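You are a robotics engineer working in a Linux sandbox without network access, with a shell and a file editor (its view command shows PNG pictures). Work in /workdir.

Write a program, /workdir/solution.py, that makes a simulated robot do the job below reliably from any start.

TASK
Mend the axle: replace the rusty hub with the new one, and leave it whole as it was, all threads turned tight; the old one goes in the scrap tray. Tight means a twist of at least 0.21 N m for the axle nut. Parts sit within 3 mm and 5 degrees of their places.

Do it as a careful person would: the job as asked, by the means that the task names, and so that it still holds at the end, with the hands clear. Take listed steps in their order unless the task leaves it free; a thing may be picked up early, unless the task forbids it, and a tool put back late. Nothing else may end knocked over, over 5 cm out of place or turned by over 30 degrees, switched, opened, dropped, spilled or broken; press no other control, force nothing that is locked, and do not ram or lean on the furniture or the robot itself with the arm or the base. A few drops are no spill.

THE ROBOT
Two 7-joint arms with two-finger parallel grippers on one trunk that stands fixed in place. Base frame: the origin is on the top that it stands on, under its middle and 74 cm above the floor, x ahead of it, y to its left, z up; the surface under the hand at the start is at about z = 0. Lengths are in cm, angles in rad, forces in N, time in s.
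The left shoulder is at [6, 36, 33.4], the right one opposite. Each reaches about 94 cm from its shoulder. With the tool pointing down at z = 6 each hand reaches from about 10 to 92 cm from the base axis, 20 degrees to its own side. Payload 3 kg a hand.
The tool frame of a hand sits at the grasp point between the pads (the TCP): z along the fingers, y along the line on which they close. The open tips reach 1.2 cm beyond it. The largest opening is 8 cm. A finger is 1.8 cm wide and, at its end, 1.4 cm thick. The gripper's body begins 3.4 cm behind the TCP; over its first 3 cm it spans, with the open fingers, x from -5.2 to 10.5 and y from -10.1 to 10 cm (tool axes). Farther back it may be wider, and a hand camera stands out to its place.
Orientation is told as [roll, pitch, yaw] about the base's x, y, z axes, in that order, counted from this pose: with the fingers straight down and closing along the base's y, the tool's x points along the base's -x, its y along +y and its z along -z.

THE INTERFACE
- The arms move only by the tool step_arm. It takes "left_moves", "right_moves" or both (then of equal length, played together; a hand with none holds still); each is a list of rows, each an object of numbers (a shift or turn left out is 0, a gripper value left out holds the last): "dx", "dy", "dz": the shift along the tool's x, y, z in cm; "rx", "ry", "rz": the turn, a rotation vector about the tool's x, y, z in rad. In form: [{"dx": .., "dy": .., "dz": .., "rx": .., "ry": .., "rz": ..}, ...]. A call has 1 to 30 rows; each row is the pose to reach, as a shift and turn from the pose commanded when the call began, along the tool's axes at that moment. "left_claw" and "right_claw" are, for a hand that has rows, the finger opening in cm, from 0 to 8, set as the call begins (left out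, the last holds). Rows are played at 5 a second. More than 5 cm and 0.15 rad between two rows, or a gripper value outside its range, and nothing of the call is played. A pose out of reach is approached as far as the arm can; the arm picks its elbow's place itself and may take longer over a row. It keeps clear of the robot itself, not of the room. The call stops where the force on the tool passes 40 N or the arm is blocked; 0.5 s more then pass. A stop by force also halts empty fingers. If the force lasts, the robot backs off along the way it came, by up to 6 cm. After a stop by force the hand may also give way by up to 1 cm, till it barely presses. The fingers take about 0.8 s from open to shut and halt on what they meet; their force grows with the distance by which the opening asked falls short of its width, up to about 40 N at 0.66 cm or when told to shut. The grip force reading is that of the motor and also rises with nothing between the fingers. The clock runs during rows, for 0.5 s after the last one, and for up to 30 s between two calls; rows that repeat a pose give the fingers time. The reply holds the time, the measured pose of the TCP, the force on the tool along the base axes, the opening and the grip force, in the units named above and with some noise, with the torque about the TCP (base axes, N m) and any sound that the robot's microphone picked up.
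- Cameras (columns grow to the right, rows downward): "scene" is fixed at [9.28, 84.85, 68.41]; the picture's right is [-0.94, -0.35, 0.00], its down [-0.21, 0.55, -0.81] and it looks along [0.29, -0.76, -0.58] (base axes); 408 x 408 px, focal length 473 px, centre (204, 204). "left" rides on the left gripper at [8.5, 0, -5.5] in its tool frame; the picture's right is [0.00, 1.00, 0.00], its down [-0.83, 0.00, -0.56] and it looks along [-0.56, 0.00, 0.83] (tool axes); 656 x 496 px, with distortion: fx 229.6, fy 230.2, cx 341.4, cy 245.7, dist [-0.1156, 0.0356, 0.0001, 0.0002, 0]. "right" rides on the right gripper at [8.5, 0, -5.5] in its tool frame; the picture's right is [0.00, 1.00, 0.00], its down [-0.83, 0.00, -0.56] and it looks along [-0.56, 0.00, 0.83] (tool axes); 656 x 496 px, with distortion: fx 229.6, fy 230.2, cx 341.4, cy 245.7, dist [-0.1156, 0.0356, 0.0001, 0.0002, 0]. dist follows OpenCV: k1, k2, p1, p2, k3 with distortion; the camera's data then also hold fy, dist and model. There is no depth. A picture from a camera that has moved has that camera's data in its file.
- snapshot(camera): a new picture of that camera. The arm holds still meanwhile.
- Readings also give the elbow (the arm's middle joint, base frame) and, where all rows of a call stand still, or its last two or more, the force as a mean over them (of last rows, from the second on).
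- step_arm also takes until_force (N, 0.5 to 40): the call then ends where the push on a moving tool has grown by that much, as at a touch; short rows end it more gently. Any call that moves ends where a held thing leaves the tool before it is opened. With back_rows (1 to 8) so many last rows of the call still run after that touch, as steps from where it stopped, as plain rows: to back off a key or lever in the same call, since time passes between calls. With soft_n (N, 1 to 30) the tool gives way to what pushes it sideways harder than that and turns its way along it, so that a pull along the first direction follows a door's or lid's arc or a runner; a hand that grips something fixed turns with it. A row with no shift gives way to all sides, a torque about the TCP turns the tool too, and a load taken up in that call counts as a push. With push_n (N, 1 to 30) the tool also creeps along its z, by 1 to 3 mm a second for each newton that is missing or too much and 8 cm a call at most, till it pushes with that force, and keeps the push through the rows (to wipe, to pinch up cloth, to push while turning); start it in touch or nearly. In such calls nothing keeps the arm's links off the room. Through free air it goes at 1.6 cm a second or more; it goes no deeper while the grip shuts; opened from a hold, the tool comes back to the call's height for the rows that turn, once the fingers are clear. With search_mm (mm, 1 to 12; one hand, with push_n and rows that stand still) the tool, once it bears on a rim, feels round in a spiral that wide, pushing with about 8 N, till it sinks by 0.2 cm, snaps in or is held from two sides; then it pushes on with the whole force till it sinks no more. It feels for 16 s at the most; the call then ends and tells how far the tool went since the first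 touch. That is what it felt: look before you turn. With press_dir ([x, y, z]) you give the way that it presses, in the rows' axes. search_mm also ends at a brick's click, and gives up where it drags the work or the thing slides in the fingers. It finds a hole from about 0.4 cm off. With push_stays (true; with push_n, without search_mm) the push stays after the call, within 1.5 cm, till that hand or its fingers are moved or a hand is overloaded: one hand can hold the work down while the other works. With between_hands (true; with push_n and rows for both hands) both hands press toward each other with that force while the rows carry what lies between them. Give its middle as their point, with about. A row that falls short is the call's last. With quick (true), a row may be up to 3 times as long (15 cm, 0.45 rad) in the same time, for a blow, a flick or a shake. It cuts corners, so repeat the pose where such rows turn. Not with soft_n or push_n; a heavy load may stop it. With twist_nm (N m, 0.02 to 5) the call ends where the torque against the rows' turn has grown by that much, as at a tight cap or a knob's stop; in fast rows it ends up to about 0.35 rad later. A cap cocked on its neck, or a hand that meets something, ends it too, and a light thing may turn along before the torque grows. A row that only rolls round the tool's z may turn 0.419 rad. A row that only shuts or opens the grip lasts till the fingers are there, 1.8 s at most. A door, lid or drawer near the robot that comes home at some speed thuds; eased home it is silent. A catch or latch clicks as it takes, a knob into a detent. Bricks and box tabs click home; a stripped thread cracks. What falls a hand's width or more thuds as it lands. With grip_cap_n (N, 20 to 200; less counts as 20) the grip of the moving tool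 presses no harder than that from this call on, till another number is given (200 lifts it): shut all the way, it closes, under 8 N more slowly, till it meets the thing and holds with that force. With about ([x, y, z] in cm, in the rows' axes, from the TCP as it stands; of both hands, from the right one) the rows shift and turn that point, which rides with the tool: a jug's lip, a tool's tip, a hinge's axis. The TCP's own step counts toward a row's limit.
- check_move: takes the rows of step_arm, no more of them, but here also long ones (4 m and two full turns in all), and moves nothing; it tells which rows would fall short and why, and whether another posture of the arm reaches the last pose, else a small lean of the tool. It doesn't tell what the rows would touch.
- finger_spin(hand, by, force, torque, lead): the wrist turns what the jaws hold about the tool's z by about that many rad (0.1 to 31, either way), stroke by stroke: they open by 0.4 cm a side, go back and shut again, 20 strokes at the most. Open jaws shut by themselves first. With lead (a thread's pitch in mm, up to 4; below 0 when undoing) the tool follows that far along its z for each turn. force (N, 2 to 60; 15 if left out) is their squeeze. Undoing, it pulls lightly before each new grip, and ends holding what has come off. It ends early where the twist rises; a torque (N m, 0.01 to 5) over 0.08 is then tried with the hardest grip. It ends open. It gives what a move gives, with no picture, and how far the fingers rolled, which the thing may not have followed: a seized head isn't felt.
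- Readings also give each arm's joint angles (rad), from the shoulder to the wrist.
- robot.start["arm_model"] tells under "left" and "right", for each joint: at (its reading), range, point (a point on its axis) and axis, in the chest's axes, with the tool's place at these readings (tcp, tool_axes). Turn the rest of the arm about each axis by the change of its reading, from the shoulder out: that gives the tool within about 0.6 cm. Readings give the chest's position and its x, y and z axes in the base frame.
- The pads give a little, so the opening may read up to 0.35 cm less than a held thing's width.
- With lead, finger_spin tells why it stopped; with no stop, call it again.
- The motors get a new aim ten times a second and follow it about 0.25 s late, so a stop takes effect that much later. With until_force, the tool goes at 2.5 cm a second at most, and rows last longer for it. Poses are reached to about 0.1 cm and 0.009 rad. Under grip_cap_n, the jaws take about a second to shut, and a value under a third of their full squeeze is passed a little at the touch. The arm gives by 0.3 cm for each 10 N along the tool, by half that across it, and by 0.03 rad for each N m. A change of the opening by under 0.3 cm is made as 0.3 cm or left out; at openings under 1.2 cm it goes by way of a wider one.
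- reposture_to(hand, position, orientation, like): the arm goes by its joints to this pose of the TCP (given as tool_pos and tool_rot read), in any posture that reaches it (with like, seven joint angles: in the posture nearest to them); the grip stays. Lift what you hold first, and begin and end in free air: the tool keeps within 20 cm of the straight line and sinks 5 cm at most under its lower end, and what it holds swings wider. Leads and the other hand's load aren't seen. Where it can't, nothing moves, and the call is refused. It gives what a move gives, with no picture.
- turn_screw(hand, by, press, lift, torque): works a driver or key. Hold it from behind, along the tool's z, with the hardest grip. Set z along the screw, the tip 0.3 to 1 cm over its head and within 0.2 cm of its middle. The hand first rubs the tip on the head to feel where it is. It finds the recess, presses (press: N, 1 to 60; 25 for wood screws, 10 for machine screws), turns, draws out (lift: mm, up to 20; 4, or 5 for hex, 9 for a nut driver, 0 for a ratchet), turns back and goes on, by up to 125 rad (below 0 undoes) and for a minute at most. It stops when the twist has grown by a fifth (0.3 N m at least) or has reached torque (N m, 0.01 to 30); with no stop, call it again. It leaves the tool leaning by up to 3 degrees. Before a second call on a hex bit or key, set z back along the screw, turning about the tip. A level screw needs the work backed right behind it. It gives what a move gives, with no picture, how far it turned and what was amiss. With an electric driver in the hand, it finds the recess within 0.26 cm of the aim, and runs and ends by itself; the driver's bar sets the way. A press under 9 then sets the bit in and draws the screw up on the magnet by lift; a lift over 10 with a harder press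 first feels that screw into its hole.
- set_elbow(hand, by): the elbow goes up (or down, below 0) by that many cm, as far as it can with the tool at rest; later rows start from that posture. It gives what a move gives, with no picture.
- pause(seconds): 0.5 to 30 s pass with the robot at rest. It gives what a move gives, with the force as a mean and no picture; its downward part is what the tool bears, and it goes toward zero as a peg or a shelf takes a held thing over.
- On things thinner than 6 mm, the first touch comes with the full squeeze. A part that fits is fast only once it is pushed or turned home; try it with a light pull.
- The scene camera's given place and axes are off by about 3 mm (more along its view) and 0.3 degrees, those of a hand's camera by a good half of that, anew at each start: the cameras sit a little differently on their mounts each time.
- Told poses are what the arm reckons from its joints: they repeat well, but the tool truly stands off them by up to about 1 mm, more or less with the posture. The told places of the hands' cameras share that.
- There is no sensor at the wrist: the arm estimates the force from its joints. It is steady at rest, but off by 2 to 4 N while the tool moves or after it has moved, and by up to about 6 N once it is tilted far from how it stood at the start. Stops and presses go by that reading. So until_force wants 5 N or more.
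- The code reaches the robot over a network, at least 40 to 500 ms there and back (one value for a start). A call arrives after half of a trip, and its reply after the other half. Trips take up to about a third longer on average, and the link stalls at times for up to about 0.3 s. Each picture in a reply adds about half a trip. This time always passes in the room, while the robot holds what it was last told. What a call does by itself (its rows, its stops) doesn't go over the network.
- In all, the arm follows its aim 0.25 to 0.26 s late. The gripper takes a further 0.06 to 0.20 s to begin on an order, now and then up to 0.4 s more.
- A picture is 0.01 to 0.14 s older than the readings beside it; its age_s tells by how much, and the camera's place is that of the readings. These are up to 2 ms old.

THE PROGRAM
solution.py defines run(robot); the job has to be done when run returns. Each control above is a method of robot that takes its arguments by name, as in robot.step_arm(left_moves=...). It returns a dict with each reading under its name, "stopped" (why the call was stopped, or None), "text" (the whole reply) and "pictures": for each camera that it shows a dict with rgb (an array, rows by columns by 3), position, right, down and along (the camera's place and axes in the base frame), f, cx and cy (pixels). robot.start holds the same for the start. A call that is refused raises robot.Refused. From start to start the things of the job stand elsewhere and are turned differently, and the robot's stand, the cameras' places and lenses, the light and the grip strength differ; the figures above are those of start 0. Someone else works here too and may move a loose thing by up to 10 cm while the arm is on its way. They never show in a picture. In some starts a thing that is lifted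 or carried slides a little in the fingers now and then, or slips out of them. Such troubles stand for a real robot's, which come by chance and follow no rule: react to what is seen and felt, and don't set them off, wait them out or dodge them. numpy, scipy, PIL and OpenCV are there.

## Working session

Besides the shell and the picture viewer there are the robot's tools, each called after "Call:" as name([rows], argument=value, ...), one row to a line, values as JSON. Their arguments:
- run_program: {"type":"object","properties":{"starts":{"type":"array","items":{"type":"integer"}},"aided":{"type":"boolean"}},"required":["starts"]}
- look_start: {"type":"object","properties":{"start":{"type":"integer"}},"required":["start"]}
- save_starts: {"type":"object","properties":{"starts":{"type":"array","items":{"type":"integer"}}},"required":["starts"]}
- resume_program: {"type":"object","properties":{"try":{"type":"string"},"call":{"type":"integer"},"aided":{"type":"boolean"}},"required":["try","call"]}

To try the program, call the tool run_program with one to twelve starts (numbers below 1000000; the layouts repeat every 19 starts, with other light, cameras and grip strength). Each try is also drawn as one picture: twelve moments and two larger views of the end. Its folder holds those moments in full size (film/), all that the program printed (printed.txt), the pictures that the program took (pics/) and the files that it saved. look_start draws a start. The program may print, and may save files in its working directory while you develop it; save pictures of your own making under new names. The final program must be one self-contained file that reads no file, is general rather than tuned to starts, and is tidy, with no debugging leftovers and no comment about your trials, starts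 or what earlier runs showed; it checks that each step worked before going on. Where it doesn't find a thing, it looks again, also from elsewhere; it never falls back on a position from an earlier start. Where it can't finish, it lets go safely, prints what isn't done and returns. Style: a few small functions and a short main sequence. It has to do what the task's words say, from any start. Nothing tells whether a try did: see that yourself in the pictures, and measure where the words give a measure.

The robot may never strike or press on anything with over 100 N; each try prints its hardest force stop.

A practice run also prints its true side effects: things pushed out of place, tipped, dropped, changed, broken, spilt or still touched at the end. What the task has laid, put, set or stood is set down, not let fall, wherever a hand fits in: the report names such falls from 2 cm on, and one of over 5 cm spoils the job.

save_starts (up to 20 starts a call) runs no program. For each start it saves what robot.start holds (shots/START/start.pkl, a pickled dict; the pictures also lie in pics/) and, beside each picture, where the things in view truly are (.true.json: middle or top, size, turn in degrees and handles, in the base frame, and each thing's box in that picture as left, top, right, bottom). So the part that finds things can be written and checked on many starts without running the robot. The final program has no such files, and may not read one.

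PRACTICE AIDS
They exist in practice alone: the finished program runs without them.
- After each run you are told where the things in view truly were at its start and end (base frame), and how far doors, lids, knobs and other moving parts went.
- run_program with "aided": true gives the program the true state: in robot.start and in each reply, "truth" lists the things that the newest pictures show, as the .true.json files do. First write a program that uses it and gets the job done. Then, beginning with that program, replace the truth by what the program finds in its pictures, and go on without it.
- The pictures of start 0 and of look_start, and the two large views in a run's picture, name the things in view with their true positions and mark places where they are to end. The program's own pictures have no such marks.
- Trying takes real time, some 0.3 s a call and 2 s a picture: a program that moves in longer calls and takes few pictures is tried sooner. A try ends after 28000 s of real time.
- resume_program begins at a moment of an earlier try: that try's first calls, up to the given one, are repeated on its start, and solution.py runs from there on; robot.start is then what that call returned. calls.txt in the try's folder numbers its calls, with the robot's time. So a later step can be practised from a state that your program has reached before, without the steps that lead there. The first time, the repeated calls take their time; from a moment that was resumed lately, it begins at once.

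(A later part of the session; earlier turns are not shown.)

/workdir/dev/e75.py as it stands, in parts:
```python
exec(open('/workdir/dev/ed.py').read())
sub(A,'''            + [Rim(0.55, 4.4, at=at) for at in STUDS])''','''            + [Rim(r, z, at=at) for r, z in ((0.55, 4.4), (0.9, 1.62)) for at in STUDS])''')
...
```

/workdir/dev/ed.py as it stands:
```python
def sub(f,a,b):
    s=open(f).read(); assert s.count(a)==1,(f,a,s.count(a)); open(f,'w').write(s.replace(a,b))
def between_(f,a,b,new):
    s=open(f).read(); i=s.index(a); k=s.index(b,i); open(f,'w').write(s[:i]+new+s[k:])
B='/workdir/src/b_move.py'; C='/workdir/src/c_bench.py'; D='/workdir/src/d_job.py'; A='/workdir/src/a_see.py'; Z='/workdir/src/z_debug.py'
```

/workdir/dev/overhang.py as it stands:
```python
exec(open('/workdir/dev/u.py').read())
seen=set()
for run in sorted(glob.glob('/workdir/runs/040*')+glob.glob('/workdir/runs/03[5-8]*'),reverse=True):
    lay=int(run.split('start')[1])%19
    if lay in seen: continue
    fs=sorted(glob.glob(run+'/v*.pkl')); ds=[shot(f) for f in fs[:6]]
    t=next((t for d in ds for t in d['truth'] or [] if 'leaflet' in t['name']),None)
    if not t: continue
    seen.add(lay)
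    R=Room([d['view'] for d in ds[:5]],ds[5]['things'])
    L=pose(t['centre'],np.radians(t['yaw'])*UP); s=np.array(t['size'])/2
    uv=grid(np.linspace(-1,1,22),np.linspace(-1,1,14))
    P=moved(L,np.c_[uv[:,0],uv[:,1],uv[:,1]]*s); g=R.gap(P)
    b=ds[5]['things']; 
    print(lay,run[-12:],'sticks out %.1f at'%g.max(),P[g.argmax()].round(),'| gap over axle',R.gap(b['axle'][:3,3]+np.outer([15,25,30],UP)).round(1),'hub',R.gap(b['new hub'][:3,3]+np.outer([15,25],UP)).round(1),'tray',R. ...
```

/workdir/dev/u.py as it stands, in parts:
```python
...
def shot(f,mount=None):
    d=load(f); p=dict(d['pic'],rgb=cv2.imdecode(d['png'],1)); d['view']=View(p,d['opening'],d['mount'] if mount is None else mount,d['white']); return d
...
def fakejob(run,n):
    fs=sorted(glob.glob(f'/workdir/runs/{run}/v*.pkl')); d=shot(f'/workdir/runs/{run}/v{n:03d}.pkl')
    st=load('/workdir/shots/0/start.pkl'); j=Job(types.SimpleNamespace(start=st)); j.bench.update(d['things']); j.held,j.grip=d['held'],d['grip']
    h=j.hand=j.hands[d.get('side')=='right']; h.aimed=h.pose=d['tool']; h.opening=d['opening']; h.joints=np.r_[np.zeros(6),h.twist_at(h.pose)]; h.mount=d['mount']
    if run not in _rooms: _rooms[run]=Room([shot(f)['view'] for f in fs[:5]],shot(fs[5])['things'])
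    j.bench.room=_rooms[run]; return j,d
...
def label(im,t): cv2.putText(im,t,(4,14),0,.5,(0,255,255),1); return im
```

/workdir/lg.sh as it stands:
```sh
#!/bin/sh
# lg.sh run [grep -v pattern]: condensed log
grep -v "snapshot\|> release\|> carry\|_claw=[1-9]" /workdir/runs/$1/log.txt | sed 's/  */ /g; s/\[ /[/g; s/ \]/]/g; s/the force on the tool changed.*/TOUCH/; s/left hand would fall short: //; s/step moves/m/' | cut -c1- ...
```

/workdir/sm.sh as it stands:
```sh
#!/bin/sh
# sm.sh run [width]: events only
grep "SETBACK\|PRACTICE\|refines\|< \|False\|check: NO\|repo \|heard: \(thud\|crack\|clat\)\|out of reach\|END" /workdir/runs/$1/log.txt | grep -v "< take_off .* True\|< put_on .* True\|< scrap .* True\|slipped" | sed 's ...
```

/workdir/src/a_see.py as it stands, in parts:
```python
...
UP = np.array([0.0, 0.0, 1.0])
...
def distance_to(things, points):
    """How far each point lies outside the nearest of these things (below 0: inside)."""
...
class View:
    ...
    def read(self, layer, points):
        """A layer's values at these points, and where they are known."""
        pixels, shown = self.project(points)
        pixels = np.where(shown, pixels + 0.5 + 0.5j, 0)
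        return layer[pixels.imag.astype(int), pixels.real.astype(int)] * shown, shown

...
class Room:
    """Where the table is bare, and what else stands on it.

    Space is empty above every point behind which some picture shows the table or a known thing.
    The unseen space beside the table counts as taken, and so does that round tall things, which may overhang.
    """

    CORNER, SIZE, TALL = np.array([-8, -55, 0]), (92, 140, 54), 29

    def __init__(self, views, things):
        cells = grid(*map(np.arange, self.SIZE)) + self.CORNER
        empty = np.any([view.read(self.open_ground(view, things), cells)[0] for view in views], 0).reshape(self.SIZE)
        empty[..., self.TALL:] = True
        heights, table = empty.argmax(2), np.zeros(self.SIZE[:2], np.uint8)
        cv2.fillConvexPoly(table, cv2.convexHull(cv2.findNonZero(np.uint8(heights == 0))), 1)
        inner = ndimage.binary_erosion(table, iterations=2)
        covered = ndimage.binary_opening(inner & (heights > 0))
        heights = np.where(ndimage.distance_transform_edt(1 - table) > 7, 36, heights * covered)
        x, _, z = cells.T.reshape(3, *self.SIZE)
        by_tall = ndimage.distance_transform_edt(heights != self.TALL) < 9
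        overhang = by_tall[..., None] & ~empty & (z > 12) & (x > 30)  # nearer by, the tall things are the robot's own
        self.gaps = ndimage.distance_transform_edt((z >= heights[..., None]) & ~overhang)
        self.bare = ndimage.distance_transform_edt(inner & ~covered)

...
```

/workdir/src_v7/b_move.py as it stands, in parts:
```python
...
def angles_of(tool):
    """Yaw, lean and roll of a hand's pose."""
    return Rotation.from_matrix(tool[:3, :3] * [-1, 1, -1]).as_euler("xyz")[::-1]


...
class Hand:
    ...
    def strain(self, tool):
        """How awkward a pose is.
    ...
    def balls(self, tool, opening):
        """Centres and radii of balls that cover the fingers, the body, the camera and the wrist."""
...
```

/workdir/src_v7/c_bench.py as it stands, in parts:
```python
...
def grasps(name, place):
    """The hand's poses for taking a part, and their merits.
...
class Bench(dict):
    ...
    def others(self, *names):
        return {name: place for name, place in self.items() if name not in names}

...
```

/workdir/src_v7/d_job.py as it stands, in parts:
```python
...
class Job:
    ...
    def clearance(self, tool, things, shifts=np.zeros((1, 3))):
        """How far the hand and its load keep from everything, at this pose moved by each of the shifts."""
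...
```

View /workdir/v/m.png

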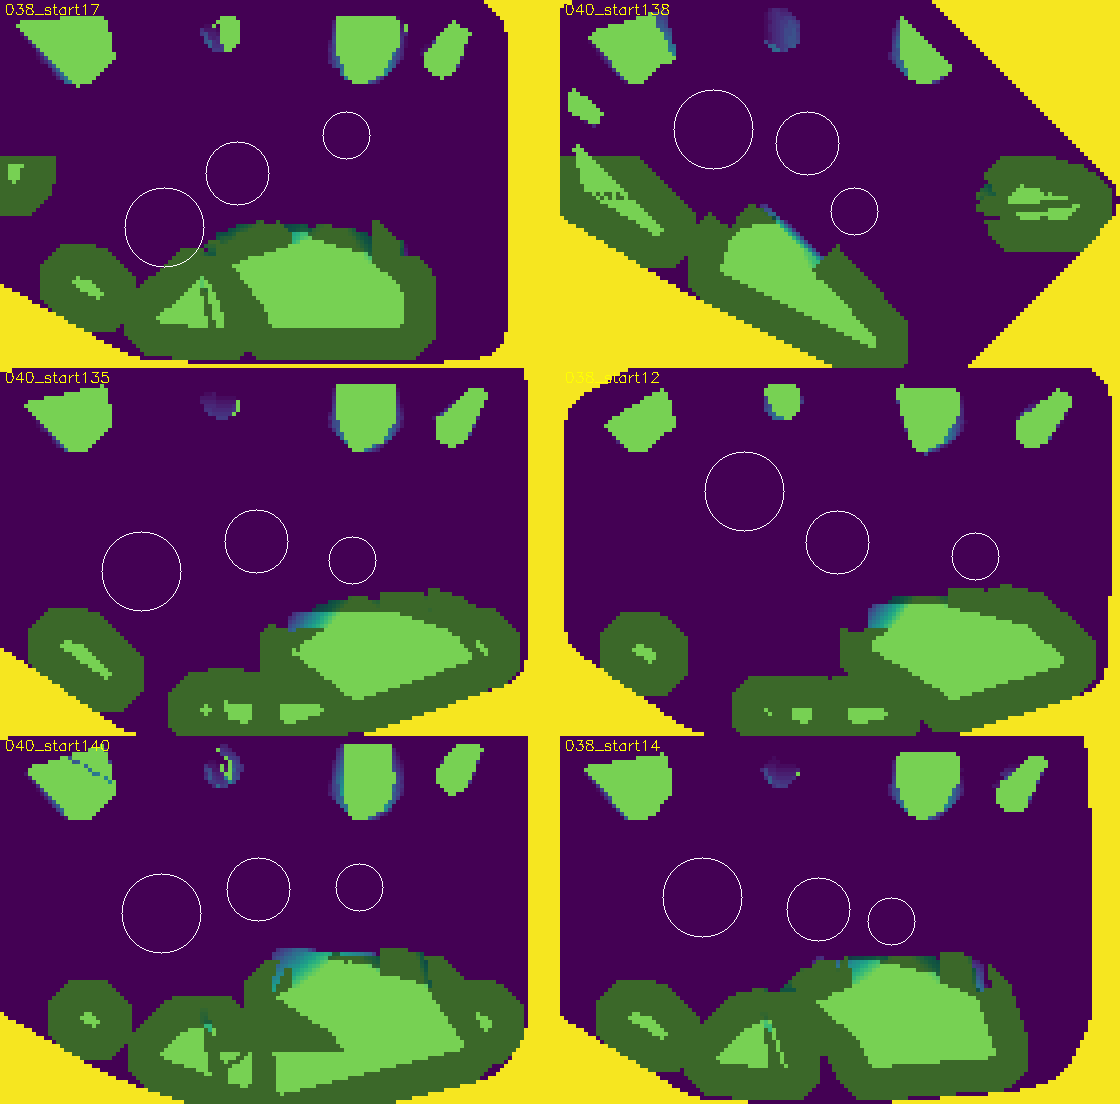

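```bash
cd /workdir && cat > /tmp/a.py <<'E'
exec(open('/workdir/dev/u.py').read())
for run in sorted(glob.glob('/workdir/runs/040*')+glob.glob('/workdir/runs/038*')+glob.glob('/workdir/runs/039*'),key=lambda r:int(r.split('start')[1])%19):
    fs=sorted(glob.glob(run+'/v*.pkl')); ds=[shot(f) for f in fs[:6]]
    R=Room([d['view'] for d in ds[:5]],ds[5]['things']); H=(R.gaps>0).argmax(2)
    H=np.where(R.bare>0,0,H)
    tall=(R.gaps[...,:29]==0).all(2)&(R.gaps[...,33]>0)
    lab,n=ndimage.label(tall); a=np.bincount(lab.ravel())[1:]; o=np.argsort(-a)[:4]
    print(int(run.split('start')[1])%19,run[-12:],[(int(a[k]),tuple(int(v) for v in np.array(ndimage.center_of_mass(lab==k+1))+R.CORNER[:2])) for k in o],flush=True)
E
python3 /tmp/a.py
```

```text
0 040_start133 [(690, (65, 29)), (216, (2, 36)), (162, (5, -34)), (114, (4, 65))]
0 039_start114 [(694, (65, 29)), (214, (2, 36)), (163, (5, -34)), (108, (3, 65))]
1 040_start134 [(633, (54, 44)), (235, (2, -36)), (213, (2, 36)), (125, (74, 22))]
1 /038_start20 [(600, (54, 44)), (246, (2, -37)), (212, (1, 36)), (130, (74, 22))]
1 039_start115 [(626, (54, 44)), (238, (2, -36)), (211, (2, 36)), (116, (74, 22))]
2 040_start135 [(620, (62, 39)), (232, (3, -36)), (213, (2, 35)), (111, (4, 59))]
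2 039_start116 [(626, (62, 40)), (228, (4, -36)), (211, (2, 35)), (110, (3, 59))]
3 040_start136 [(945, (61, 36)), (262, (3, -36)), (208, (2, 35)), (102, (0, 58))]
3 /038_start22 [(950, (61, 37)), (257, (3, -35)), (209, (2, 36)), (97, (0, 59))]
3 039_start117 [(946, (61, 37)), (256, (3, -36)), (216, (2, 36)), (95, (0, 58))]
4 040_start137 [(715, (62, 30)), (277, (2, -36)), (198, (3, 35)), (106, (4, 56))]
4 039_start118 [(719, (62, 30)), (271, (3, -36)), (202, (3, 36)), (103, (4, 56))]
5 040_start138 [(459, (61, 1)), (222, (3, -36)), (132, (39, -42)), (122, (5, 34))]
5 /038_start24 [(452, (61, 1)), (220, (3, -37)), (130, (39, -42)), (127, (5, 34))]
5 039_start119 [(448, (61, 1)), (224, (3, -37)), (146, (40, -42)), (126, (5, 34))]
6 040_start139 [(878, (64, 35)), (249, (2, -36)), (208, (2, 36)), (80, (70, -8))]
6 039_start120 [(889, (64, 35)), (253, (3, -36)), (208, (2, 36)), (102, (0, 59))]
7 040_start140 [(918, (63, 35)), (250, (3, -36)), (211, (2, 36)), (98, (0, 59))]
7 /038_start26 [(930, (64, 35)), (264, (2, -37)), (211, (1, 35)), (95, (0, 58))]
7 039_start121 [(924, (63, 35)), (253, (2, -37)), (208, (1, 35)), (95, (70, -8))]
8 040_start141 [(747, (62, 44)), (212, (2, 36)), (168, (5, -34)), (110, (3, 65))]
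8 039_start122 [(754, (62, 44)), (217, (2, 36)), (168, (5, -34)), (107, (3, 65))]
9 040_start142 [(922, (64, 32)), (199, (2, 36)), (119, (5, -32)), (105, (0, 69))]
9 /038_start28 [(914, (64, 32)), (207, (1, 35)), (117, (5, -32)), (107, (0, 69))]
9 039_start123 [(906, (64, 32)), (206, (2, 36)), (112, (5, -32)), (103, (0, 69))]
10 040_start143 [(633, (55, 42)), (279, (2, -37)), (230, (2, 36)), (99, (3, 56))]
10 039_start124 [(624, (55, 42)), (260, (2, -37)), (219, (2, 36)), (103, (4, 56))]
11 040_start144 [(639, (58, 49)), (199, (3, 35)), (164, (6, -34)), (112, (4, 64))]
11 039_start125 [(628, (58, 49)), (208, (2, 35)), (173, (5, -35)), (109, (3, 64))]
12 /038_start12 [(701, (61, 45)), (192, (3, 36)), (166, (5, -34)), (117, (4, 65))]
13 /038_start13 [(791, (62, 29)), (238, (3, -36)), (218, (2, 36)), (105, (3, 59))]
14 /038_start14 [(746, (62, 32)), (237, (3, -36)), (219, (2, 36)), (104, (3, 59))]
15 /038_start15 [(812, (61, 24)), (270, (2, -37)), (234, (2, 36)), (100, (3, 56))]
16 /038_start16 [(582, (60, 43)), (234, (4, -35)), (204, (3, 36)), (110, (4, 59))]
17 /038_start17 [(698, (63, 25)), (274, (2, -37)), (223, (2, 36)), (100, (4, 56))]
18 /038_start18 [(653, (58, 18)), (290, (1, -37)), (210, (1, 36)), (59, (0, 58))]
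```

```bash
cd /workdir && python3 - <<'E'
exec(open('dev/ed.py').read())
between_(A,'        x, _, z = cells.T','        self.bare = ','''        patches, levels = ndimage.label(heights == self.TALL)[0], np.arange(self.SIZE[2])
        bulky = (patches > 0) & (np.bincount(patches.ravel())[patches] > 350)
        overhang = ndimage.binary_dilation(bulky, iterations=11)[..., None] & ~empty & (levels > 12)
        self.gaps = ndimage.distance_transform_edt((levels >= heights[..., None]) & ~overhang)
''')
sub(A,'and so does that round tall things, which may overhang.','and so does that round bulky things, which may overhang.')
E
python3 dev/overhang.py
```

```text
11 040_start144 sticks out 1.9 at [49. 27.  0.] | gap over axle [22.6 23.7 23.6] hub [16.1 16.5] tray [21.2 21.2]
10 040_start143 sticks out 1.7 at [60. 20. 16.] | gap over axle [22.7 23.9 23.9] hub [14.9 14.9] tray [17.4 17.4]
9 040_start142 sticks out 1.7 at [47. 10.  0.] | gap over axle [17.2 18.3 18.5] hub [13.1 12.5] tray [18.1 21.2]
8 040_start141 sticks out 1.9 at [54. 19.  0.] | gap over axle [20.6 22.3 22.3] hub [13.5 13.5] tray [26.9 26.9]
7 040_start140 sticks out 1.7 at [44. 12.  0.] | gap over axle [18.2 18.3 18.4] hub [16.6 16.7] tray [28.5 27.8]
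6 040_start139 sticks out 1.3 at [46. 14.  0.] | gap over axle [19.5 18.6 18.7] hub [11.9 11.9] tray [22.2 22.2]
5 040_start138 sticks out 1.0 at [60. 15.  0.] | gap over axle [19.9 20.2 20.6] hub [14.7  9.6] tray [20.1 20.1]
4 040_start137 sticks out 1.1 at [49. 48.  0.] | gap over axle [17.7 15.5 15.6] hub [10.7 10.2] tray [21.8 21.8]
3 040_start136 sticks out 1.8 at [45. 11.  0.] | gap over axle [18.2 18.7 18.7] hub [12.2 12.2] tray [23.4 22.9]
2 040_start135 sticks out 1.3 at [53. 59.  0.] | gap over axle [22.3 21.8 21.6] hub [10.8  9.4] tray [23.9 23.9]
1 040_start134 sticks out 2.2 at [44. 18.  0.] | gap over axle [20.3 24.  25.4] hub [15.5 15.4] tray [19.1 19.1]
0 040_start133 sticks out 1.8 at [54.  6.  0.] | gap over axle [16.6 15.  15. ] hub [12.2 11.7] tray [24.3 24.5]
18 /038_start18 sticks out 1.7 at [38. 36.  0.] | gap over axle [18.  17.6 18.4] hub [12.2 12.4] tray [18.5 15.9]
17 /038_start17 sticks out 1.0 at [60.  3. 16.] | gap over axle [14.  13.2 13.7] hub [13.6 13.6] tray [11.3 11.3]
16 /038_start16 sticks out 1.3 at [54. 64.  0.] | gap over axle [22.2 22.8 22.7] hub [15.3 12.8] tray [26.2 26.2]
15 /038_start15 sticks out 2.4 at [44.  2.  0.] | gap over axle [12.  12.9 13.8] hub [15.7 16.4] tray [19.9 18.8]
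14 /038_start14 sticks out 1.5 at [60.  8. 18.] | gap over axle [14.5 13.1 13.2] hub [9. 9.] tray [24.1 24.1]
13 /038_start13 sticks out 1.3 at [49.  4.  0.] | gap over axle [14.  12.3 12.5] hub [16.2 16.2] tray [21.6 21.6]
12 /038_start12 sticks out 2.1 at [50. 21.  0.] | gap over axle [19.8 21.8 22. ] hub [11.2  8.6] tray [20.3 21.2]
```

```bash
cd /workdir && ./mk.sh src/z_debug.py && awk 'length>120{print FILENAME": "FNR": "length}' src/[a-d]_*.py
```

```text
1457 solution.py
```

Call:
run_program(starts=[164,165,166,167,168,169,170,154,157,153,162,156])

```text
start 164: the program ran to its end; ended at 997 s after 343 calls; force stops 0; side effects: none; picture: runs/045_start164/film.png
truly, at the start (base frame, cm): new hub middle [38.2, 48.4, 2.6], turned 155.0 degrees; dust cap middle [35.0, 14.0, 13.7], turned -90.0 degrees; rusty hub middle [35.0, 14.0, 8.8], turned -90.0 degrees; scrap tray top [22.5, -9.5, 0.4], turned -84.0 degrees; wheel hub leaflet middle [60.0, 42.1, 13.3], turned -92.0 degrees
truly, at the end (base frame, cm): new hub middle [35.0, 14.0, 8.8], turned -179.0 degrees; dust cap middle [35.0, 14.0, 13.7], turned -79.0 degrees; rusty hub middle [22.5, -9.5, 3.0], turned -55.0 degrees; scrap tray top [22.5, -9.5, 0.4], turned -84.0 degrees; scrap tray middle [22.5, -9.5, 1.8], turned -84.0 degrees; wheel hub leaflet middle [60.0, 42.1, 13.3], turned -92.0 degrees
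new hub: it slipped out of the fingers
new hub: it slipped out of the fingers
spacer: it slipped out of the fingers
The axle is mended.

start 165: the program ran to its end; ended at 778 s after 221 calls; force stops 1, the hardest at 40 N; side effects: none; picture: runs/045_start165/film.png
truly, at the start (base frame, cm): new hub middle [28.2, 31.8, 2.6], turned 18.0 degrees; dust cap middle [35.0, 9.0, 13.7], turned -90.0 degrees; rusty hub middle [35.0, 9.0, 8.8], turned -90.0 degrees; scrap tray top [23.8, -14.3, 0.4], turned -68.0 degrees; wheel hub leaflet middle [56.0, 25.6, 13.3], turned -84.0 degrees
truly, at the end (base frame, cm): new hub middle [35.0, 9.0, 8.8], turned 2.0 degrees; dust cap middle [35.0, 9.0, 13.7], turned -102.0 degrees; rusty hub middle [23.9, -14.2, 3.0], turned -57.0 degrees; wheel hub leaflet middle [56.0, 25.6, 13.3], turned -84.0 degrees; scrap tray middle [23.8, -14.3, 1.8], turned -68.0 degrees
The axle is mended.

start 166: the program ran to its end; ended at 891 s after 338 calls; force stops 0; side effects: none; picture: runs/045_start166/film.png
truly, at the start (base frame, cm): new hub middle [38.1, 27.4, 2.6], turned 88.0 degrees; dust cap middle [35.0, 9.0, 13.7], turned -90.0 degrees; rusty hub middle [35.0, 9.0, 8.8], turned -90.0 degrees; scrap tray top [31.8, -19.7, 0.4], turned -77.0 degrees; wheel hub leaflet middle [57.0, 28.6, 13.3], turned -91.0 degrees
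truly, at the end (base frame, cm): new hub middle [35.0, 9.0, 8.8], turned -89.0 degrees; dust cap middle [35.0, 9.0, 13.7], turned 106.0 degrees; rusty hub middle [31.9, -19.6, 3.0], turned -11.0 degrees; scrap tray top [31.8, -19.7, 0.4], turned -77.0 degrees; wheel hub leaflet middle [57.0, 28.6, 13.3], turned -91.0 degrees; scrap tray middle [31.8, -19.7, 1.8], turned -77.0 degrees
cap: it slipped out of the fingers
The axle is mended.

start 167: the program ran to its end; ended at 671 s after 194 calls; force stops 0; side effects: none; picture: runs/045_start167/film.png
truly, at the start (base frame, cm): new hub middle [29.9, 24.9, 2.6], turned 113.0 degrees; dust cap middle [35.0, 4.0, 13.7], turned -90.0 degrees; rusty hub middle [35.0, 4.0, 8.8], turned -90.0 degrees; scrap tray top [41.9, -22.8, 0.4], turned -127.0 degrees; rust loosener can middle [68.0, -39.0, 11.0], turned -110.0 degrees; brake cleaner can middle [69.0, -48.0, 9.8], turned -78.0 degrees; wheel hub leaflet middle [54.7, 22.3, 13.3], turned -93.0 degrees; oil bottle middle [68.0, -69.0, 11.2], turned -82.0 degrees
truly, at the end (base frame, cm): new hub middle [35.0, 4.0, 8.8], turned 89.0 degrees; dust cap middle [35.0, 4.0, 13.7], turned -75.0 degrees; rusty hub middle [41.9, -22.8, 3.0], turned -147.0 degrees; scrap tray top [41.9, -22.8, 0.4], turned -127.0 degrees; wheel hub leaflet middle [54.7, 22.3, 13.3], turned -93.0 degrees; scrap tray middle [41.9, -22.8, 1.8], turned -127.0 degrees
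The axle is mended.

start 168: the program ran to its end; ended at 671 s after 379 calls; force stops 0; side effects: none; picture: runs/045_start168/film.png
truly, at the start (base frame, cm): new hub middle [34.7, 38.3, 2.6], turned -39.0 degrees; dust cap middle [35.0, 9.0, 13.7], turned -90.0 degrees; rusty hub middle [35.0, 9.0, 8.8], turned -90.0 degrees; scrap tray top [40.1, -18.9, 0.4], turned -91.0 degrees; wheel hub leaflet middle [60.8, 41.8, 13.3], turned -98.0 degrees; scrap tray middle [40.1, -18.9, 1.8], turned -91.0 degrees; rust loosener can middle [68.0, -34.0, 11.0], turned -110.0 degrees
truly, at the end (base frame, cm): new hub middle [39.5, 27.5, 2.6], turned -11.0 degrees; thrust spacer middle [56.4, -8.4, 0.5], turned -78.0 degrees; axle nut middle [51.0, -2.1, 0.7], turned -170.0 degrees; dust cap middle [24.4, -6.0, 2.2], turned -124.0 degrees; rusty hub middle [40.1, -19.0, 3.0], turned -125.0 degrees; scrap tray top [40.1, -18.9, 0.4], turned -91.0 degrees; wheel hub leaflet middle [60.8, 41.8, 13.3], turned -98.0 degrees
Stopped: it did not work in several tries. Not done: put_on new hub, put_on spacer, put_on nut, put_on cap

start 169: the program ran to its end; ended at 655 s after 201 calls; force stops 0; side effects: none; picture: runs/045_start169/film.png
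truly, at the start (base frame, cm): new hub middle [25.5, 31.3, 2.6], turned -37.0 degrees; dust cap middle [35.0, 4.0, 13.7], turned -90.0 degrees; rusty hub middle [35.0, 4.0, 8.8], turned -90.0 degrees; scrap tray top [48.2, -14.6, 0.4], turned -129.0 degrees; rust loosener can middle [68.0, -39.0, 11.0], turned -110.0 degrees; brake cleaner can middle [69.0, -48.0, 9.8], turned -78.0 degrees; wheel hub leaflet middle [59.6, 24.0, 13.3], turned -96.0 degrees; oil bottle middle [68.0, -69.0, 11.2], turned -82.0 degrees
truly, at the end (base frame, cm): new hub middle [35.0, 4.0, 8.8], turned -89.0 degrees; dust cap middle [35.0, 4.0, 13.7], turned -79.0 degrees; rusty hub middle [48.2, -14.5, 3.0], turned -123.0 degrees; scrap tray top [48.2, -14.6, 0.4], turned -129.0 degrees; scrap tray middle [48.2, -14.6, 1.8], turned -129.0 degrees; wheel hub leaflet middle [59.6, 24.0, 13.3], turned -96.0 degrees
The axle is mended.

start 170: the program ran to its end; ended at 704 s after 212 calls; force stops 0; side effects: none; picture: runs/045_start170/film.png
truly, at the start (base frame, cm): new hub middle [11.1, 19.0, 2.6], turned -7.0 degrees; dust cap middle [30.0, 4.0, 13.7], turned -90.0 degrees; rusty hub middle [30.0, 4.0, 8.8], turned -90.0 degrees; scrap tray top [38.4, -17.6, 0.4], turned -87.0 degrees; wheel hub leaflet middle [52.6, 18.5, 13.3], turned -76.0 degrees; rust loosener can middle [63.0, -39.0, 11.0], turned -110.0 degrees; brake cleaner can middle [64.0, -48.0, 9.8], turned -78.0 degrees
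truly, at the end (base frame, cm): new hub middle [30.0, 4.0, 8.8], turned -89.0 degrees; dust cap middle [30.0, 4.0, 13.7], turned -56.0 degrees; rusty hub middle [38.4, -17.6, 3.0], turned -122.0 degrees; scrap tray top [38.4, -17.6, 0.4], turned -87.0 degrees; wheel hub leaflet middle [52.6, 18.5, 13.3], turned -76.0 degrees; scrap tray middle [38.4, -17.6, 1.8], turned -87.0 degrees
The axle is mended.

start 154: the program ran to its end; ended at 670 s after 193 calls; force stops 0; side effects: none; picture: runs/045_start154/film.png
truly, at the start (base frame, cm): new hub middle [39.6, 33.0, 2.6], turned -24.0 degrees; dust cap middle [35.0, 9.0, 13.7], turned -90.0 degrees; rusty hub middle [35.0, 9.0, 8.8], turned -90.0 degrees; scrap tray top [42.3, -19.9, 0.4], turned -56.0 degrees; wheel hub leaflet middle [62.2, 38.3, 13.3], turned -91.0 degrees; rust loosener can middle [68.0, -34.0, 11.0], turned -110.0 degrees; scrap tray middle [42.3, -19.9, 1.8], turned -56.0 degrees; brake cleaner can middle [69.0, -43.0, 9.8], turned -78.0 degrees
truly, at the end (base frame, cm): new hub middle [35.0, 9.0, 8.8], turned 1.0 degrees; dust cap middle [35.0, 9.0, 13.7], turned -79.0 degrees; rusty hub middle [42.2, -20.0, 3.0], turned -123.0 degrees; scrap tray top [42.3, -19.9, 0.4], turned -56.0 degrees; scrap tray middle [42.3, -19.9, 1.8], turned -56.0 degrees; wheel hub leaflet middle [62.2, 38.3, 13.3], turned -91.0 degrees
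The axle is mended.

start 157: the program ran to its end; ended at 1157 s after 485 calls; force stops 1, the hardest at 46 N; side effects: none; picture: runs/045_start157/film.png
truly, at the start (base frame, cm): new hub middle [44.6, 18.3, 2.6], turned -105.0 degrees; dust cap middle [27.6, 6.4, 13.7], turned -135.0 degrees; rusty hub middle [27.6, 6.4, 8.8], turned -135.0 degrees; scrap tray top [24.2, -17.2, 0.4], turned -100.0 degrees; wheel hub leaflet middle [63.6, 4.7, 13.3], turned -133.0 degrees; scrap tray middle [24.2, -17.2, 1.8], turned -100.0 degrees
truly, at the end (base frame, cm): new hub middle [27.6, 6.4, 8.8], turned -136.0 degrees; dust cap middle [27.6, 6.4, 13.7], turned 35.0 degrees; rusty hub middle [24.3, -17.1, 3.0], turned 124.0 degrees; scrap tray top [24.2, -17.2, 0.4], turned -100.0 degrees; scrap tray middle [24.2, -17.2, 1.8], turned -100.0 degrees; wheel hub leaflet middle [63.6, 4.7, 13.3], turned -133.0 degrees; rust loosener can middle [20.5, -47.4, 11.0], turned -155.0 degrees; brake cleaner can middle [14.8, -54.4, 9.8], turned -123.0 degrees
cap: it slipped out of the fingers
nut: it slipped out of the fingers
new hub: the arm did not get there
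new hub: the arm did not get there
new hub: the arm did not get there
spacer: it is no longer there
spacer: the arm did not get there
spacer: the arm was stopped (stopped in row 15 (left hand): the force on the tool passed its limit at 46 N (the readings are from after the stop); the commanded pose is now the measured one)
cap: it is no longer there
The axle is mended.

start 153: the program ran to its end; ended at 926 s after 334 calls; force stops 0; side effects: none; picture: runs/045_start153/film.png
truly, at the start (base frame, cm): new hub middle [26.6, 41.8, 2.6], turned -60.0 degrees; dust cap middle [30.0, 9.0, 13.7], turned -90.0 degrees; rusty hub middle [30.0, 9.0, 8.8], turned -90.0 degrees; wheel hub leaflet middle [52.1, 39.7, 13.3], turned -86.0 degrees; rust loosener can middle [63.0, -34.0, 11.0], turned -110.0 degrees
truly, at the end (base frame, cm): new hub middle [30.0, 9.0, 8.8], turned -91.0 degrees; dust cap middle [30.0, 9.0, 13.7], turned -96.0 degrees; rusty hub middle [18.6, -15.0, 3.0], turned -33.0 degrees; scrap tray top [18.5, -15.3, 0.4], turned -118.0 degrees; scrap tray middle [18.5, -15.3, 1.8], turned -118.0 degrees; wheel hub leaflet middle [52.1, 39.7, 13.3], turned -86.0 degrees
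nut: it slipped out of the fingers
nut: the fingers did not get hold of it
nut: the fingers met something
The axle is mended.

start 162: the program ran to its end; ended at 874 s after 292 calls; force stops 0; side effects: none; picture: runs/045_start162/film.png
truly, at the start (base frame, cm): new hub middle [15.7, 11.3, 2.6], turned 114.0 degrees; dust cap middle [35.0, 4.0, 13.7], turned -90.0 degrees; rusty hub middle [35.0, 4.0, 8.8], turned -90.0 degrees; scrap tray top [27.1, -25.7, 0.4], turned -72.0 degrees; rust loosener can middle [68.0, -39.0, 11.0], turned -110.0 degrees; brake cleaner can middle [69.0, -48.0, 9.8], turned -78.0 degrees; wheel hub leaflet middle [53.1, 39.7, 13.3], turned -76.0 degrees; oil bottle middle [68.0, -69.0, 11.2], turned -82.0 degrees
truly, at the end (base frame, cm): new hub middle [35.0, 4.0, 8.8], turned 90.0 degrees; dust cap middle [35.0, 4.0, 13.7], turned -100.0 degrees; rusty hub middle [27.2, -25.8, 3.0], turned -12.0 degrees; scrap tray top [27.1, -25.7, 0.4], turned -72.0 degrees; scrap tray middle [27.1, -25.7, 1.8], turned -72.0 degrees; wheel hub leaflet middle [53.1, 39.7, 13.3], turned -76.0 degrees
nut: it slipped out of the fingers
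rusty hub: it slipped out of the fingers
The axle is mended.

start 156: the program ran to its end; ended at 740 s after 212 calls; force stops 0; side effects: none; picture: runs/045_start156/film.png
truly, at the start (base frame, cm): new hub middle [38.5, 22.7, 2.6], turned 46.0 degrees; dust cap middle [35.0, 4.0, 13.7], turned -90.0 degrees; rusty hub middle [35.0, 4.0, 8.8], turned -90.0 degrees; scrap tray top [31.2, -23.7, 0.4], turned -57.0 degrees; rust loosener can middle [68.0, -39.0, 11.0], turned -110.0 degrees; wheel hub leaflet middle [59.4, 27.6, 13.3], turned -88.0 degrees; brake cleaner can middle [69.0, -48.0, 9.8], turned -78.0 degrees; oil bottle middle [68.0, -69.0, 11.2], turned -82.0 degrees
truly, at the end (base frame, cm): new hub middle [35.0, 4.0, 8.8], turned 91.0 degrees; dust cap middle [35.0, 4.0, 13.7], turned -101.0 degrees; rusty hub middle [31.3, -23.8, 3.0], turned 12.0 degrees; scrap tray top [31.2, -23.7, 0.4], turned -57.0 degrees; scrap tray middle [31.2, -23.7, 1.8], turned -57.0 degrees; wheel hub leaflet middle [59.4, 27.6, 13.3], turned -88.0 degrees
new hub: it is no longer there
The axle is mended.
```

```bash
cd /workdir; ./lg.sh 045_start168 150 | awk '$1>=125 && $1<=185' | grep -v "m=2 \|m=4 "; echo ======165; grep -n -B6 -A8 "passed its limit\|limit" runs/045_start165/log.txt | grep -v snapshot | sed 's/  */ /g' | cut -c1-190 | head -40
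```

```text
125 390.2 grip new hub True e=0.79 change [-0.02 0.05 0.02 -0. -0. -0.01] at [39.53 27.53 4.15] yaw -11 tilt 0
127 393.9 m=14 force=8 [39.39 27.51 4.88] [0. 0.12 -0.21] F [0. 0. -13.] op 5.2 q [0.5 0.2 -0.2 2.8 0.2 0.3 -0.1] TOUCH
129 396.2 m=3 [39.43 27.48 8.83] [0. 0.12 -0.21] F [-1. 2. -2.] op 6.76 
129 396.2 > check new hub 
130 396.2 measure new hub True m=0.78 at [39.58 27.5 2.66] yaw -12 tilt 0
130 396.2 < put_on new hub False at [39.58 27.5 2.66] yaw -12 tilt 0 cpu 21
130 396.2 > put_on new hub 
130 396.2 > take new hub at [39.58 27.5 2.66] yaw -12 tilt 0
134 399.0 measure new hub True m=0.77 at [39.56 27.48 2.67] yaw -12 tilt 0
136 403.2 m=10 force=8 [39.59 27.5 4.81] [-0.01 0.12 -0.22] F [0. 2. -2.] op 7.96 
137 403.2 measure new hub True m=0.72 at [39.57 27.53 2.67] yaw -13 tilt 0
138 405.5 m=1 _claw=0 [39.58 27.49 4.8] [0. 0.12 -0.22] F [1. 2. -2.] op 5.2 
139 406.6 > set_down new hub 
142 408.7 grip new hub True e=0.80 change [-0.05 -0.01 -0.03 0. -0.01 0.01] at [39.51 27.49 4.14] yaw -12 tilt 0
144 412.4 m=14 force=8 [39.44 27.48 4.85] [0.01 0.13 -0.19] F [2. 2. -14.] op 5.2 q [0.5 0.2 -0.2 2.8 0.2 0.3 -0.1] TOUCH
146 414.6 m=3 [39.5 27.51 8.76] [0.01 0.13 -0.19] F [1. 2. -2.] op 6.76 
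146 414.6 > check new hub 
147 414.6 measure new hub True m=0.77 at [39.52 27.49 2.67] yaw -11 tilt 0
147 414.6 < put_on new hub False at [39.52 27.49 2.67] yaw -11 tilt 0 cpu 24
147 414.6 > put_on new hub 
147 414.6 > take new hub at [39.52 27.49 2.67] yaw -11 tilt 0
151 417.6 measure new hub True m=0.77 at [39.49 27.5 2.66] yaw -11 tilt 0
152 420.8 m=10 force=8 [39.54 27.48 4.81] [0. 0.12 -0.19] F [1. 3. -1.] op 7.96 
153 420.8 measure new hub True m=0.72 at [39.49 27.49 2.67] yaw -10 tilt 0
154 422.6 m=1 _claw=0 [39.54 27.47 4.81] [0. 0.12 -0.19] F [1. 2. -1.] op 5.2 
155 423.6 > set_down new hub 
158 425.8 grip new hub True e=0.80 change [-0.05 0.02 0. 0. -0. -0.] at [39.57 27.54 4.16] yaw -10 tilt 0
160 429.5 m=14 force=8 [39.45 27.46 4.83] [0. 0.12 -0.2] F [0. 1. -13.] op 5.16 q [0.5 0.2 -0.2 2.8 0.2 0.3 -0.1] TOUCH
162 431.8 m=3 [39.46 27.48 8.81] [0. 0.12 -0.2] F [0. 1. -3.] op 6.76 
162 431.8 > check new hub 
163 431.8 measure new hub True m=0.77 at [39.49 27.45 2.67] yaw -11 tilt 0
163 431.8 < put_on new hub False at [39.49 27.45 2.67] yaw -11 tilt 0 cpu 26
163 431.8 > put_on new hub 
163 431.8 > take new hub at [39.49 27.45 2.67] yaw -11 tilt 0
167 434.8 measure new hub True m=0.76 at [39.5 27.43 2.66] yaw -11 tilt 0
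169 439.0 m=10 force=8 [39.51 27.4 4.8] [0. 0.12 -0.2] F [0. 2. -1.] op 7.96 
170 439.0 measure new hub True m=0.73 at [39.49 27.46 2.67] yaw -10 tilt 0
171 441.3 m=1 _claw=0 [39.51 27.39 4.8] [0. 0.12 -0.2] F [-2. 2. 2.] op 5.2 
172 442.4 > set_down new hub 
175 444.6 grip new hub True e=0.79 change [-0.03 -0.03 -0. 0. -0. -0.] at [39.56 27.45 4.1] yaw -10 tilt 1
177 448.3 m=14 force=8 [39.48 27.52 4.82] [0. 0.12 -0.2] F [0. 1. -13.] op 5.2 q [0.5 0.2 -0.2 2.8 0.2 0.3 -0.1] TOUCH
179 450.6 m=3 [39.5 27.5 8.77] [0. 0.12 -0.2] F [0. 1. -2.] op 6.8 
179 450.6 > check new hub 
180 450.6 measure new hub True m=0.76 at [39.53 27.52 2.66] yaw -11 tilt 0
180 450.6 < put_on new hub False at [39.53 27.52 2.66] yaw -11 tilt 0 cpu 28
180 450.6 > put_on new hub 
180 450.6 > take new hub at [39.53 27.52 2.66] yaw -11 tilt 0
184 453.4 measure new hub True m=0.77 at [39.52 27.53 2.66] yaw -11 tilt 0
185 456.6 m=10 force=8 [39.53 27.53 4.82] [0. 0.12 -0.2] F [-1. 1. -2.] op 8.0 
======165
250-190 549.7 step moves=24 [44.87 30.14 32.32] [-0. 0. -0.15] F [ 1. 2. -1.] op 2.94 q [ 0.3 -0.5 -0.1 2.6 -0.1 1. 0. ] 
251-191 554.2 step moves=19 [35.01 9. 17.83] [-0.01 0. -0.59] F [-0. 2. 1.] op 2.94 q [ 0.6 -0.2 0.2 2.7 0.1 0.6 0.1] 
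253-192 554.2 grip nut True e=0.83 change [-0. -0.07 -0.05 0. 0. 0. ] at [34.98 8.93 17.19] yaw 56 tilt 1
254-192 554.2 axle [34.99 8.93 0.06] [-0.02 -0.03 0. ] 
255-193 555.8 step moves=2 [35.01 8.98 17.12] [ 0. -0. -0.59] F [-0. 0. 0.] op 2.94 
256:194 558.4 step moves=11 force=8 [35.04 9.07 14.88] [ 0. -0. -0.59] F [-0. 2. 2.] op 2.94 the force on the tool passed its limit at 40 N (the readings
257-195 625.7 fing by=25 orque=0.4 [35. 9.02 14.35] [0. 0.01 2.19] F [-0. -0. 0.] op 4.54 q [ 0.6 -0.1 0.1 2.7 0. 0.5 -3.4] fingers rolled: 19.199 
258-196 691.2 fing by=25 orque=0.4 [35.01 9. 13.87] [0. 0.01 2.36] F [0. 0. 1.] op 4.58 q [ 0.6 -0.1 0.2 2.7 0. 0.4 -3.2] fingers rolled: 15.533 
259-197 739.2 fing by=25 orque=0.4 [35.02 8.96 13.63] [ 0. -0.01 -1.05] F [1. 2. 0.] op 4.58 q [ 0.4 -0.1 0.3 2.7 0. 0.4 -0.3] fingers rolled: 6.336 the twist at the wrist rose to the torque
260-198 740.3 step moves=1 _claw=6.18 [35.02 8.96 13.63] [ 0. -0.01 -1.05] F [1. 2. 0.] op 6.18 
261-199 741.8 step moves=4 [35.02 9.01 18.62] [ 0. -0.01 -1.05] F [-0. 0. -0.] op 6.18 
262-199 741.8 > check nut 
264-200 741.8 measure nut True m=0.65 at [34.99 8.99 13.02] yaw 29 tilt 0
```

```bash
cd /workdir && ./lg.sh 045_start168 150 | awk '$1>=110 && $1<=125'; cat > /tmp/a.py <<'E'
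exec(open('/workdir/dev/u.py').read())
for n in (130,):
    j,d=fakejob('045_start168',n); name='new hub'; j.hand.opening=8
    tools,merits=grasps(name,j.bench[name])
    for t,m in zip(tools,merits):
        gap=j.clearance(t,j.bench.others(name),np.arange(0,9,2)[:,None]*UP).min()
        c,r=j.hand.balls(t,8)
        print(angles_of(t).round(2),'merit %.1f gap %.1f strain %.1f'%(m,gap,j.hand.strain(t)),'room %.1f things %.1f'%((j.bench.room.gap(c)-1-r).min(),(distance_to(j.bench.others(name),c)-r).min()), 'total %.1f'%(m+min(gap,2.5)+4*min(gap,0)-j.hand.strain(t)))
E
python3 /tmp/a.py
```

```text
110 368.3 m=6 [38.56 -20.97 22.06] [0. 0.6 -2.21] F [1. -1. -1.] op 6.76 
111 368.3 > check tray 
112 368.3 measure tray True m=0.93 at [40.06 -18.92 1.86] yaw 89 tilt 0
112 368.3 < scrap rusty hub True at [40.03 -18.96 3.07] yaw -36 tilt 0 cpu 19
112 368.3 > put_on new hub 
112 368.3 > take new hub at [34.76 38.52 2.68] yaw -39 tilt 0
115 375.7 m=24 [42.67 29.58 30.74] [-0. 0.23 -1.03] F [0. 2. -2.] op 7.96 q [0.5 -0.4 -0.3 2.5 -0.3 1.2 -0.6] 
116 378.8 m=12 [34.77 38.61 8.61] [0. 0.12 -0.69] F [0. 2. -3.] op 7.96 
117 378.8 measure new hub True m=0.77 at [34.67 38.37 2.67] yaw -39 tilt 0
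118 380.4 m=2 [34.67 38.43 8.59] [0. 0.12 -0.68] F [-0. 2. -3.] op 7.96 
119 383.1 m=10 force=8 [34.64 38.41 4.82] [0. 0.12 -0.68] F [-1. 1. -3.] op 7.96 
120 383.1 measure new hub True m=0.74 at [34.69 38.38 2.66] yaw -39 tilt 0
121 385.4 m=1 _claw=0 [34.59 38.39 4.81] [0. 0.12 -0.68] F [-3. -1. 0.] op 5.2 
122 386.4 m=2 [34.63 38.39 6.41] [0. 0.12 -0.68] F [-0. 2. -15.] op 5.16 
122 386.4 > set_down new hub 
124 390.2 m=10 [39.46 27.5 6.33] [0. 0.12 -0.2] F [-2. 1. -14.] op 5.16 
125 390.2 grip new hub True e=0.79 change [-0.02 0.05 0.02 -0. -0. -0.01] at [39.53 27.53 4.15] yaw -11 tilt 0
[-1.77  0.65 -0.  ] merit 0.0 gap -0.3 strain 1.1 room -0.3 things 2.5 total -2.8
[-1.77 -0.4  -0.  ] merit -4.0 gap -2.3 strain 2.1 room -1.8 things 8.8 total -17.4
[-1.77 -0.14 -0.  ] merit -4.0 gap -2.0 strain 2.6 room -1.4 things 8.8 total -16.8
[-1.77  0.12 -0.  ] merit -4.0 gap -1.3 strain 2.4 room -0.8 things 7.2 total -13.0
[-1.77  0.38 -0.  ] merit -4.0 gap -0.6 strain 1.7 room -0.6 things 5.5 total -8.6
[-1.77  0.64 -0.  ] merit -4.0 gap -0.4 strain 1.1 room -0.4 things 2.7 total -6.9
[-1.77  0.9  -0.  ] merit -4.0 gap -2.0 strain 1.1 room 0.1 things -2.0 total -14.9
[-0.2   0.65  0.  ] merit -0.0 gap -5.0 strain 0.0 room -5.0 things 3.3 total -24.8
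[-0.2 -0.4  0. ] merit -4.0 gap 3.4 strain 7.1 room 4.8 things 3.4 total -8.6
[-0.2  -0.14  0.  ] merit -4.0 gap 3.0 strain 3.7 room 3.8 things 3.8 total -5.2
[-0.2   0.12  0.  ] merit -4.0 gap 1.3 strain 0.1 room 1.3 things 4.0 total -2.8
[-0.2   0.38  0.  ] merit -4.0 gap -1.9 strain 0.0 room -1.9 things 3.7 total -13.4
[-0.2   0.64  0.  ] merit -4.0 gap -4.7 strain 0.0 room -4.7 things 3.4 total -27.7
[-0.2  0.9  0. ] merit -4.0 gap -7.0 strain 0.0 room -7.0 things 3.0 total -39.0
[1.37 0.65 0.  ] merit -0.0 gap -2.4 strain 2.2 room -2.2 things 8.8 total -14.2
[ 1.37 -0.4   0.  ] merit -4.0 gap -0.7 strain 2.3 room -0.6 things 0.2 total -9.7
[ 1.37 -0.14  0.  ] merit -4.0 gap -1.1 strain 3.1 room -0.7 things 2.7 total -12.6
[1.37 0.12 0.  ] merit -4.0 gap -1.8 strain 3.3 room -1.4 things 5.3 total -16.4
[1.37 0.38 0.  ] merit -4.0 gap -2.2 strain 2.8 room -1.8 things 7.8 total -17.7
[1.37 0.64 0.  ] merit -4.0 gap -2.4 strain 2.2 room -2.2 things 8.8 total -18.1
[1.37 0.9  0.  ] merit -4.0 gap -2.8 strain 1.7 room -1.5 things 8.8 total -19.9
[ 2.94  0.65 -0.  ] merit -0.0 gap 1.5 strain 11.3 room 1.5 things 3.0 total -9.8
[ 2.94 -0.4  -0.  ] merit -4.0 gap -3.3 strain 2.5 room -2.8 things 3.7 total -22.8
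[ 2.94 -0.14 -0.  ] merit -4.0 gap -2.9 strain 2.5 room -2.0 things 4.0 total -20.8
[ 2.94  0.12 -0.  ] merit -4.0 gap -1.5 strain 5.8 room -0.9 things 3.8 total -17.4
[ 2.94  0.38 -0.  ] merit -4.0 gap 0.4 strain 9.3 room 0.4 things 3.5 total -13.0
[ 2.94  0.64 -0.  ] merit -4.0 gap 1.6 strain 11.3 room 1.6 things 3.0 total -13.7
[ 2.94  0.9  -0.  ] merit -4.0 gap 1.4 strain 10.2 room 1.4 things 2.5 total -12.8
```

```bash
cd /workdir && ./sm.sh 045_start157 150; ./lg.sh 045_start157 200 | grep -n "did not get there" | head
```

```text
53 refines [27.56 6.39 12.15] => 0.83 [27.55 6.38 13.78] 3
53 < find cap None at [27.55 6.38 13.78] tilt 0
92 step moves=21 [57.88 32.43 11.86] [0. -0. 0.1] F [-1. 0. -0.] op 0.0 q [-0.6 0.4 0.6 2.3 -0.4 0.6 0.5] heard: thud the held thing left the tool; th
109 refines [58. 31. 0.] => 1.21 [57.8 30.77 0.71] 3
109 < find nut None at [57.8 30.77 0.71] tilt 0
124 grip spacer False e=0.06 change [0. 0. 0. 0. 0. 0.] at [61.02 42.55 1.91] tilt 0
129 measure spacer False m=0.16 at [61.05 42.56 0.45] tilt 0
142 refines [58.5 43.5 0.] => 0.67 [60.98 42.79 0.49] 3
142 < find spacer None at [60.98 42.79 0.49] tilt 0
183 < scrap rusty hub False at [24.32 -17.06 3.07] tilt 0
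205 step moves=9 [29.36 7.15 21.56] [-0.02 0.65 1.14] F [1. -0. -11.] op 5.18 left hand out of reach, approached as far as the arm can: ro 
205 SETBACK the arm did not get there
207 check: NO left  joint 3, 5 at its end (1 is at the shoulder); short by 4.1 cm and 4.59 rad; another post
224 step moves=4 [41.38 20.91 8.44] [-0.01 0.65 1.32] F [-0. 0. 0.] op 7.99 left hand out of reach, approached as far as the arm can: ro 
227 step moves=4 [41.27 20.9 8.44] [-0.02 0.65 1.3] F [-1. 0. 0.] op 7.99 left hand out of reach, approached as far as the arm can: ro 
228 step moves=4 [41.22 20.79 8.35] [-0.02 0.65 1.29] F [-0. 0. 1.] op 7.99 left hand out of reach, approached as far as the arm can: ro 
229 step moves=4 [41.12 20.78 8.33] [-0.03 0.64 1.28] F [-1. -0. 1.] op 7.99 left hand out of reach, approached as far as the arm can: ro 
232 step moves=4 [41.06 20.79 4.73] [-0.03 0.64 1.2] F [-0. 0. 1.] op 7.99 left hand out of reach, approached as far as the arm can: ro 
233 step moves=3 [40.97 20.65 4.63] [-0.03 0.64 1.19] F [-1. 0. 1.] op 7.99 left hand out of reach, approached as far as the arm can: ro 
234 step moves=3 [40.87 20.65 4.62] [-0.04 0.63 1.18] F [-1. -0. 1.] op 7.99 left hand out of reach, approached as far as the arm can: ro 
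234 SETBACK the arm did not get there
235 step moves=4 [40.72 20.62 5.9] [-0.05 0.63 1.17] F [-1. -0. 1.] op 7.99 left hand out of reach, approached as far as the arm can: ro 
236 step moves=11 [40.59 20.56 6.99] [-0.06 0.63 1.18] F [0. 1. 0.] op 7.99 left hand out of reach, approached as far as the arm can: ro 
237 step moves=13 [40.72 20.44 7.16] [-0.06 0.63 1.16] F [-0. 0. -0.] op 7.99 q [-0.6 0.8 0.6 2.1 -2.8 -0.6 -2.2] left hand out of reach, approached a
238 repo [59.98 23.96 43.01] [0. 0. 0.] F [-1. 1. -0.] op 7.99 q [-0.1 -0. 0.3 1.8 0. 1.3 0.2] 
250 refines [41.5 21. 0.] => 1.20 [41.5 20.98 2.67] 3
250 < find new hub None at [41.5 20.98 2.67] tilt 0
261 step moves=6 [29.61 7.87 22.13] [-0.01 0.65 1.19] F [-1. 0. -11.] op 5.18 left hand out of reach, approached as far as the arm can: ro 
261 SETBACK the arm did not get there
262 step moves=2 [29.44 7.77 22.7] [-0.02 0.66 1.19] F [1. 0. -11.] op 5.18 left hand out of reach, approached as far as the arm can: ro 
263 step moves=7 [29.44 7.78 23.03] [-0.02 0.65 1.18] F [-0. 0. -11.] op 5.18 left hand out of reach, approached as far as the arm can: ro 
264 step moves=13 [29.43 7.77 23.02] [-0.02 0.65 1.18] F [-0. 0. -11.] op 5.18 q [2.3 -0.5 -1.7 2.4 -2.9 -0.6 -1.6] left hand out of reach, approached
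266 check: NO left  joint 5, 6 at its end (1 is at the shoulder); short by 2.7 cm and 3.002 rad; another 
283 repo [59.97 24.03 43.04] [-0. -0.01 0.] F [-1. -0. 1.] op 7.99 q [0.2 -0. 0. 1.9 0. 1.3 0.2] 
294 refines [41.5 21. 0.] => 1.20 [41.56 20.97 2.7] 3
294 < find new hub None at [41.56 20.97 2.7] tilt 0
316 measure spacer False m=0.07 at [60.98 42.79 0.49] tilt 0
316 SETBACK it is no longer there
319 measure spacer False m=0.17 at [60.98 42.79 0.49] tilt 0
331 refines [58.5 43.5 0.] => 0.65 [60.99 42.8 0.5] 3
331 < find spacer None at [60.99 42.8 0.5] tilt 0
334 SETBACK the arm did not get there
340 SETBACK the arm was stopped (stopped in row 15 (left hand): the force on the tool passed its limit at 46 N (the readings are from after the stop);
389 measure cap False m=0.00 at [49.86 34.56 2.22] tilt 0
389 SETBACK it is no longer there
392 measure cap False m=0.00 at [49.86 34.56 2.22] tilt 0
404 refines [46. 37.5 0.] => 0.94 [45.42 37.58 2.42] 3
404 < find cap None at [45.42 37.58 2.42] tilt 90
416 grip cap False e=-0.03 change [0. 0. 0. 0. 0. 0.] at [44.04 29.5 4.55] tilt 31
433 refines [42. 28. 0.] => 0.99 [41.72 28.57 2.4] 3
433 < find cap None at [41.72 28.57 2.4] tilt 90
433 < put_on cap False at [41.72 28.57 2.4] tilt 90
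464 refines [44.5 30.5 0.] => 0.88 [44.67 30.74 2.18] 3
464 < find cap None at [44.67 30.74 2.18] tilt 0
464 < put_on cap False at [44.67 30.74 2.18] tilt 0
485 END cpu 106.644437487
190:205 552.9 SETBACK the arm did not get there
222:234 588.0 SETBACK the arm did not get there
247:261 650.8 SETBACK the arm did not get there
315:334 776.6 SETBACK the arm did not get there
```

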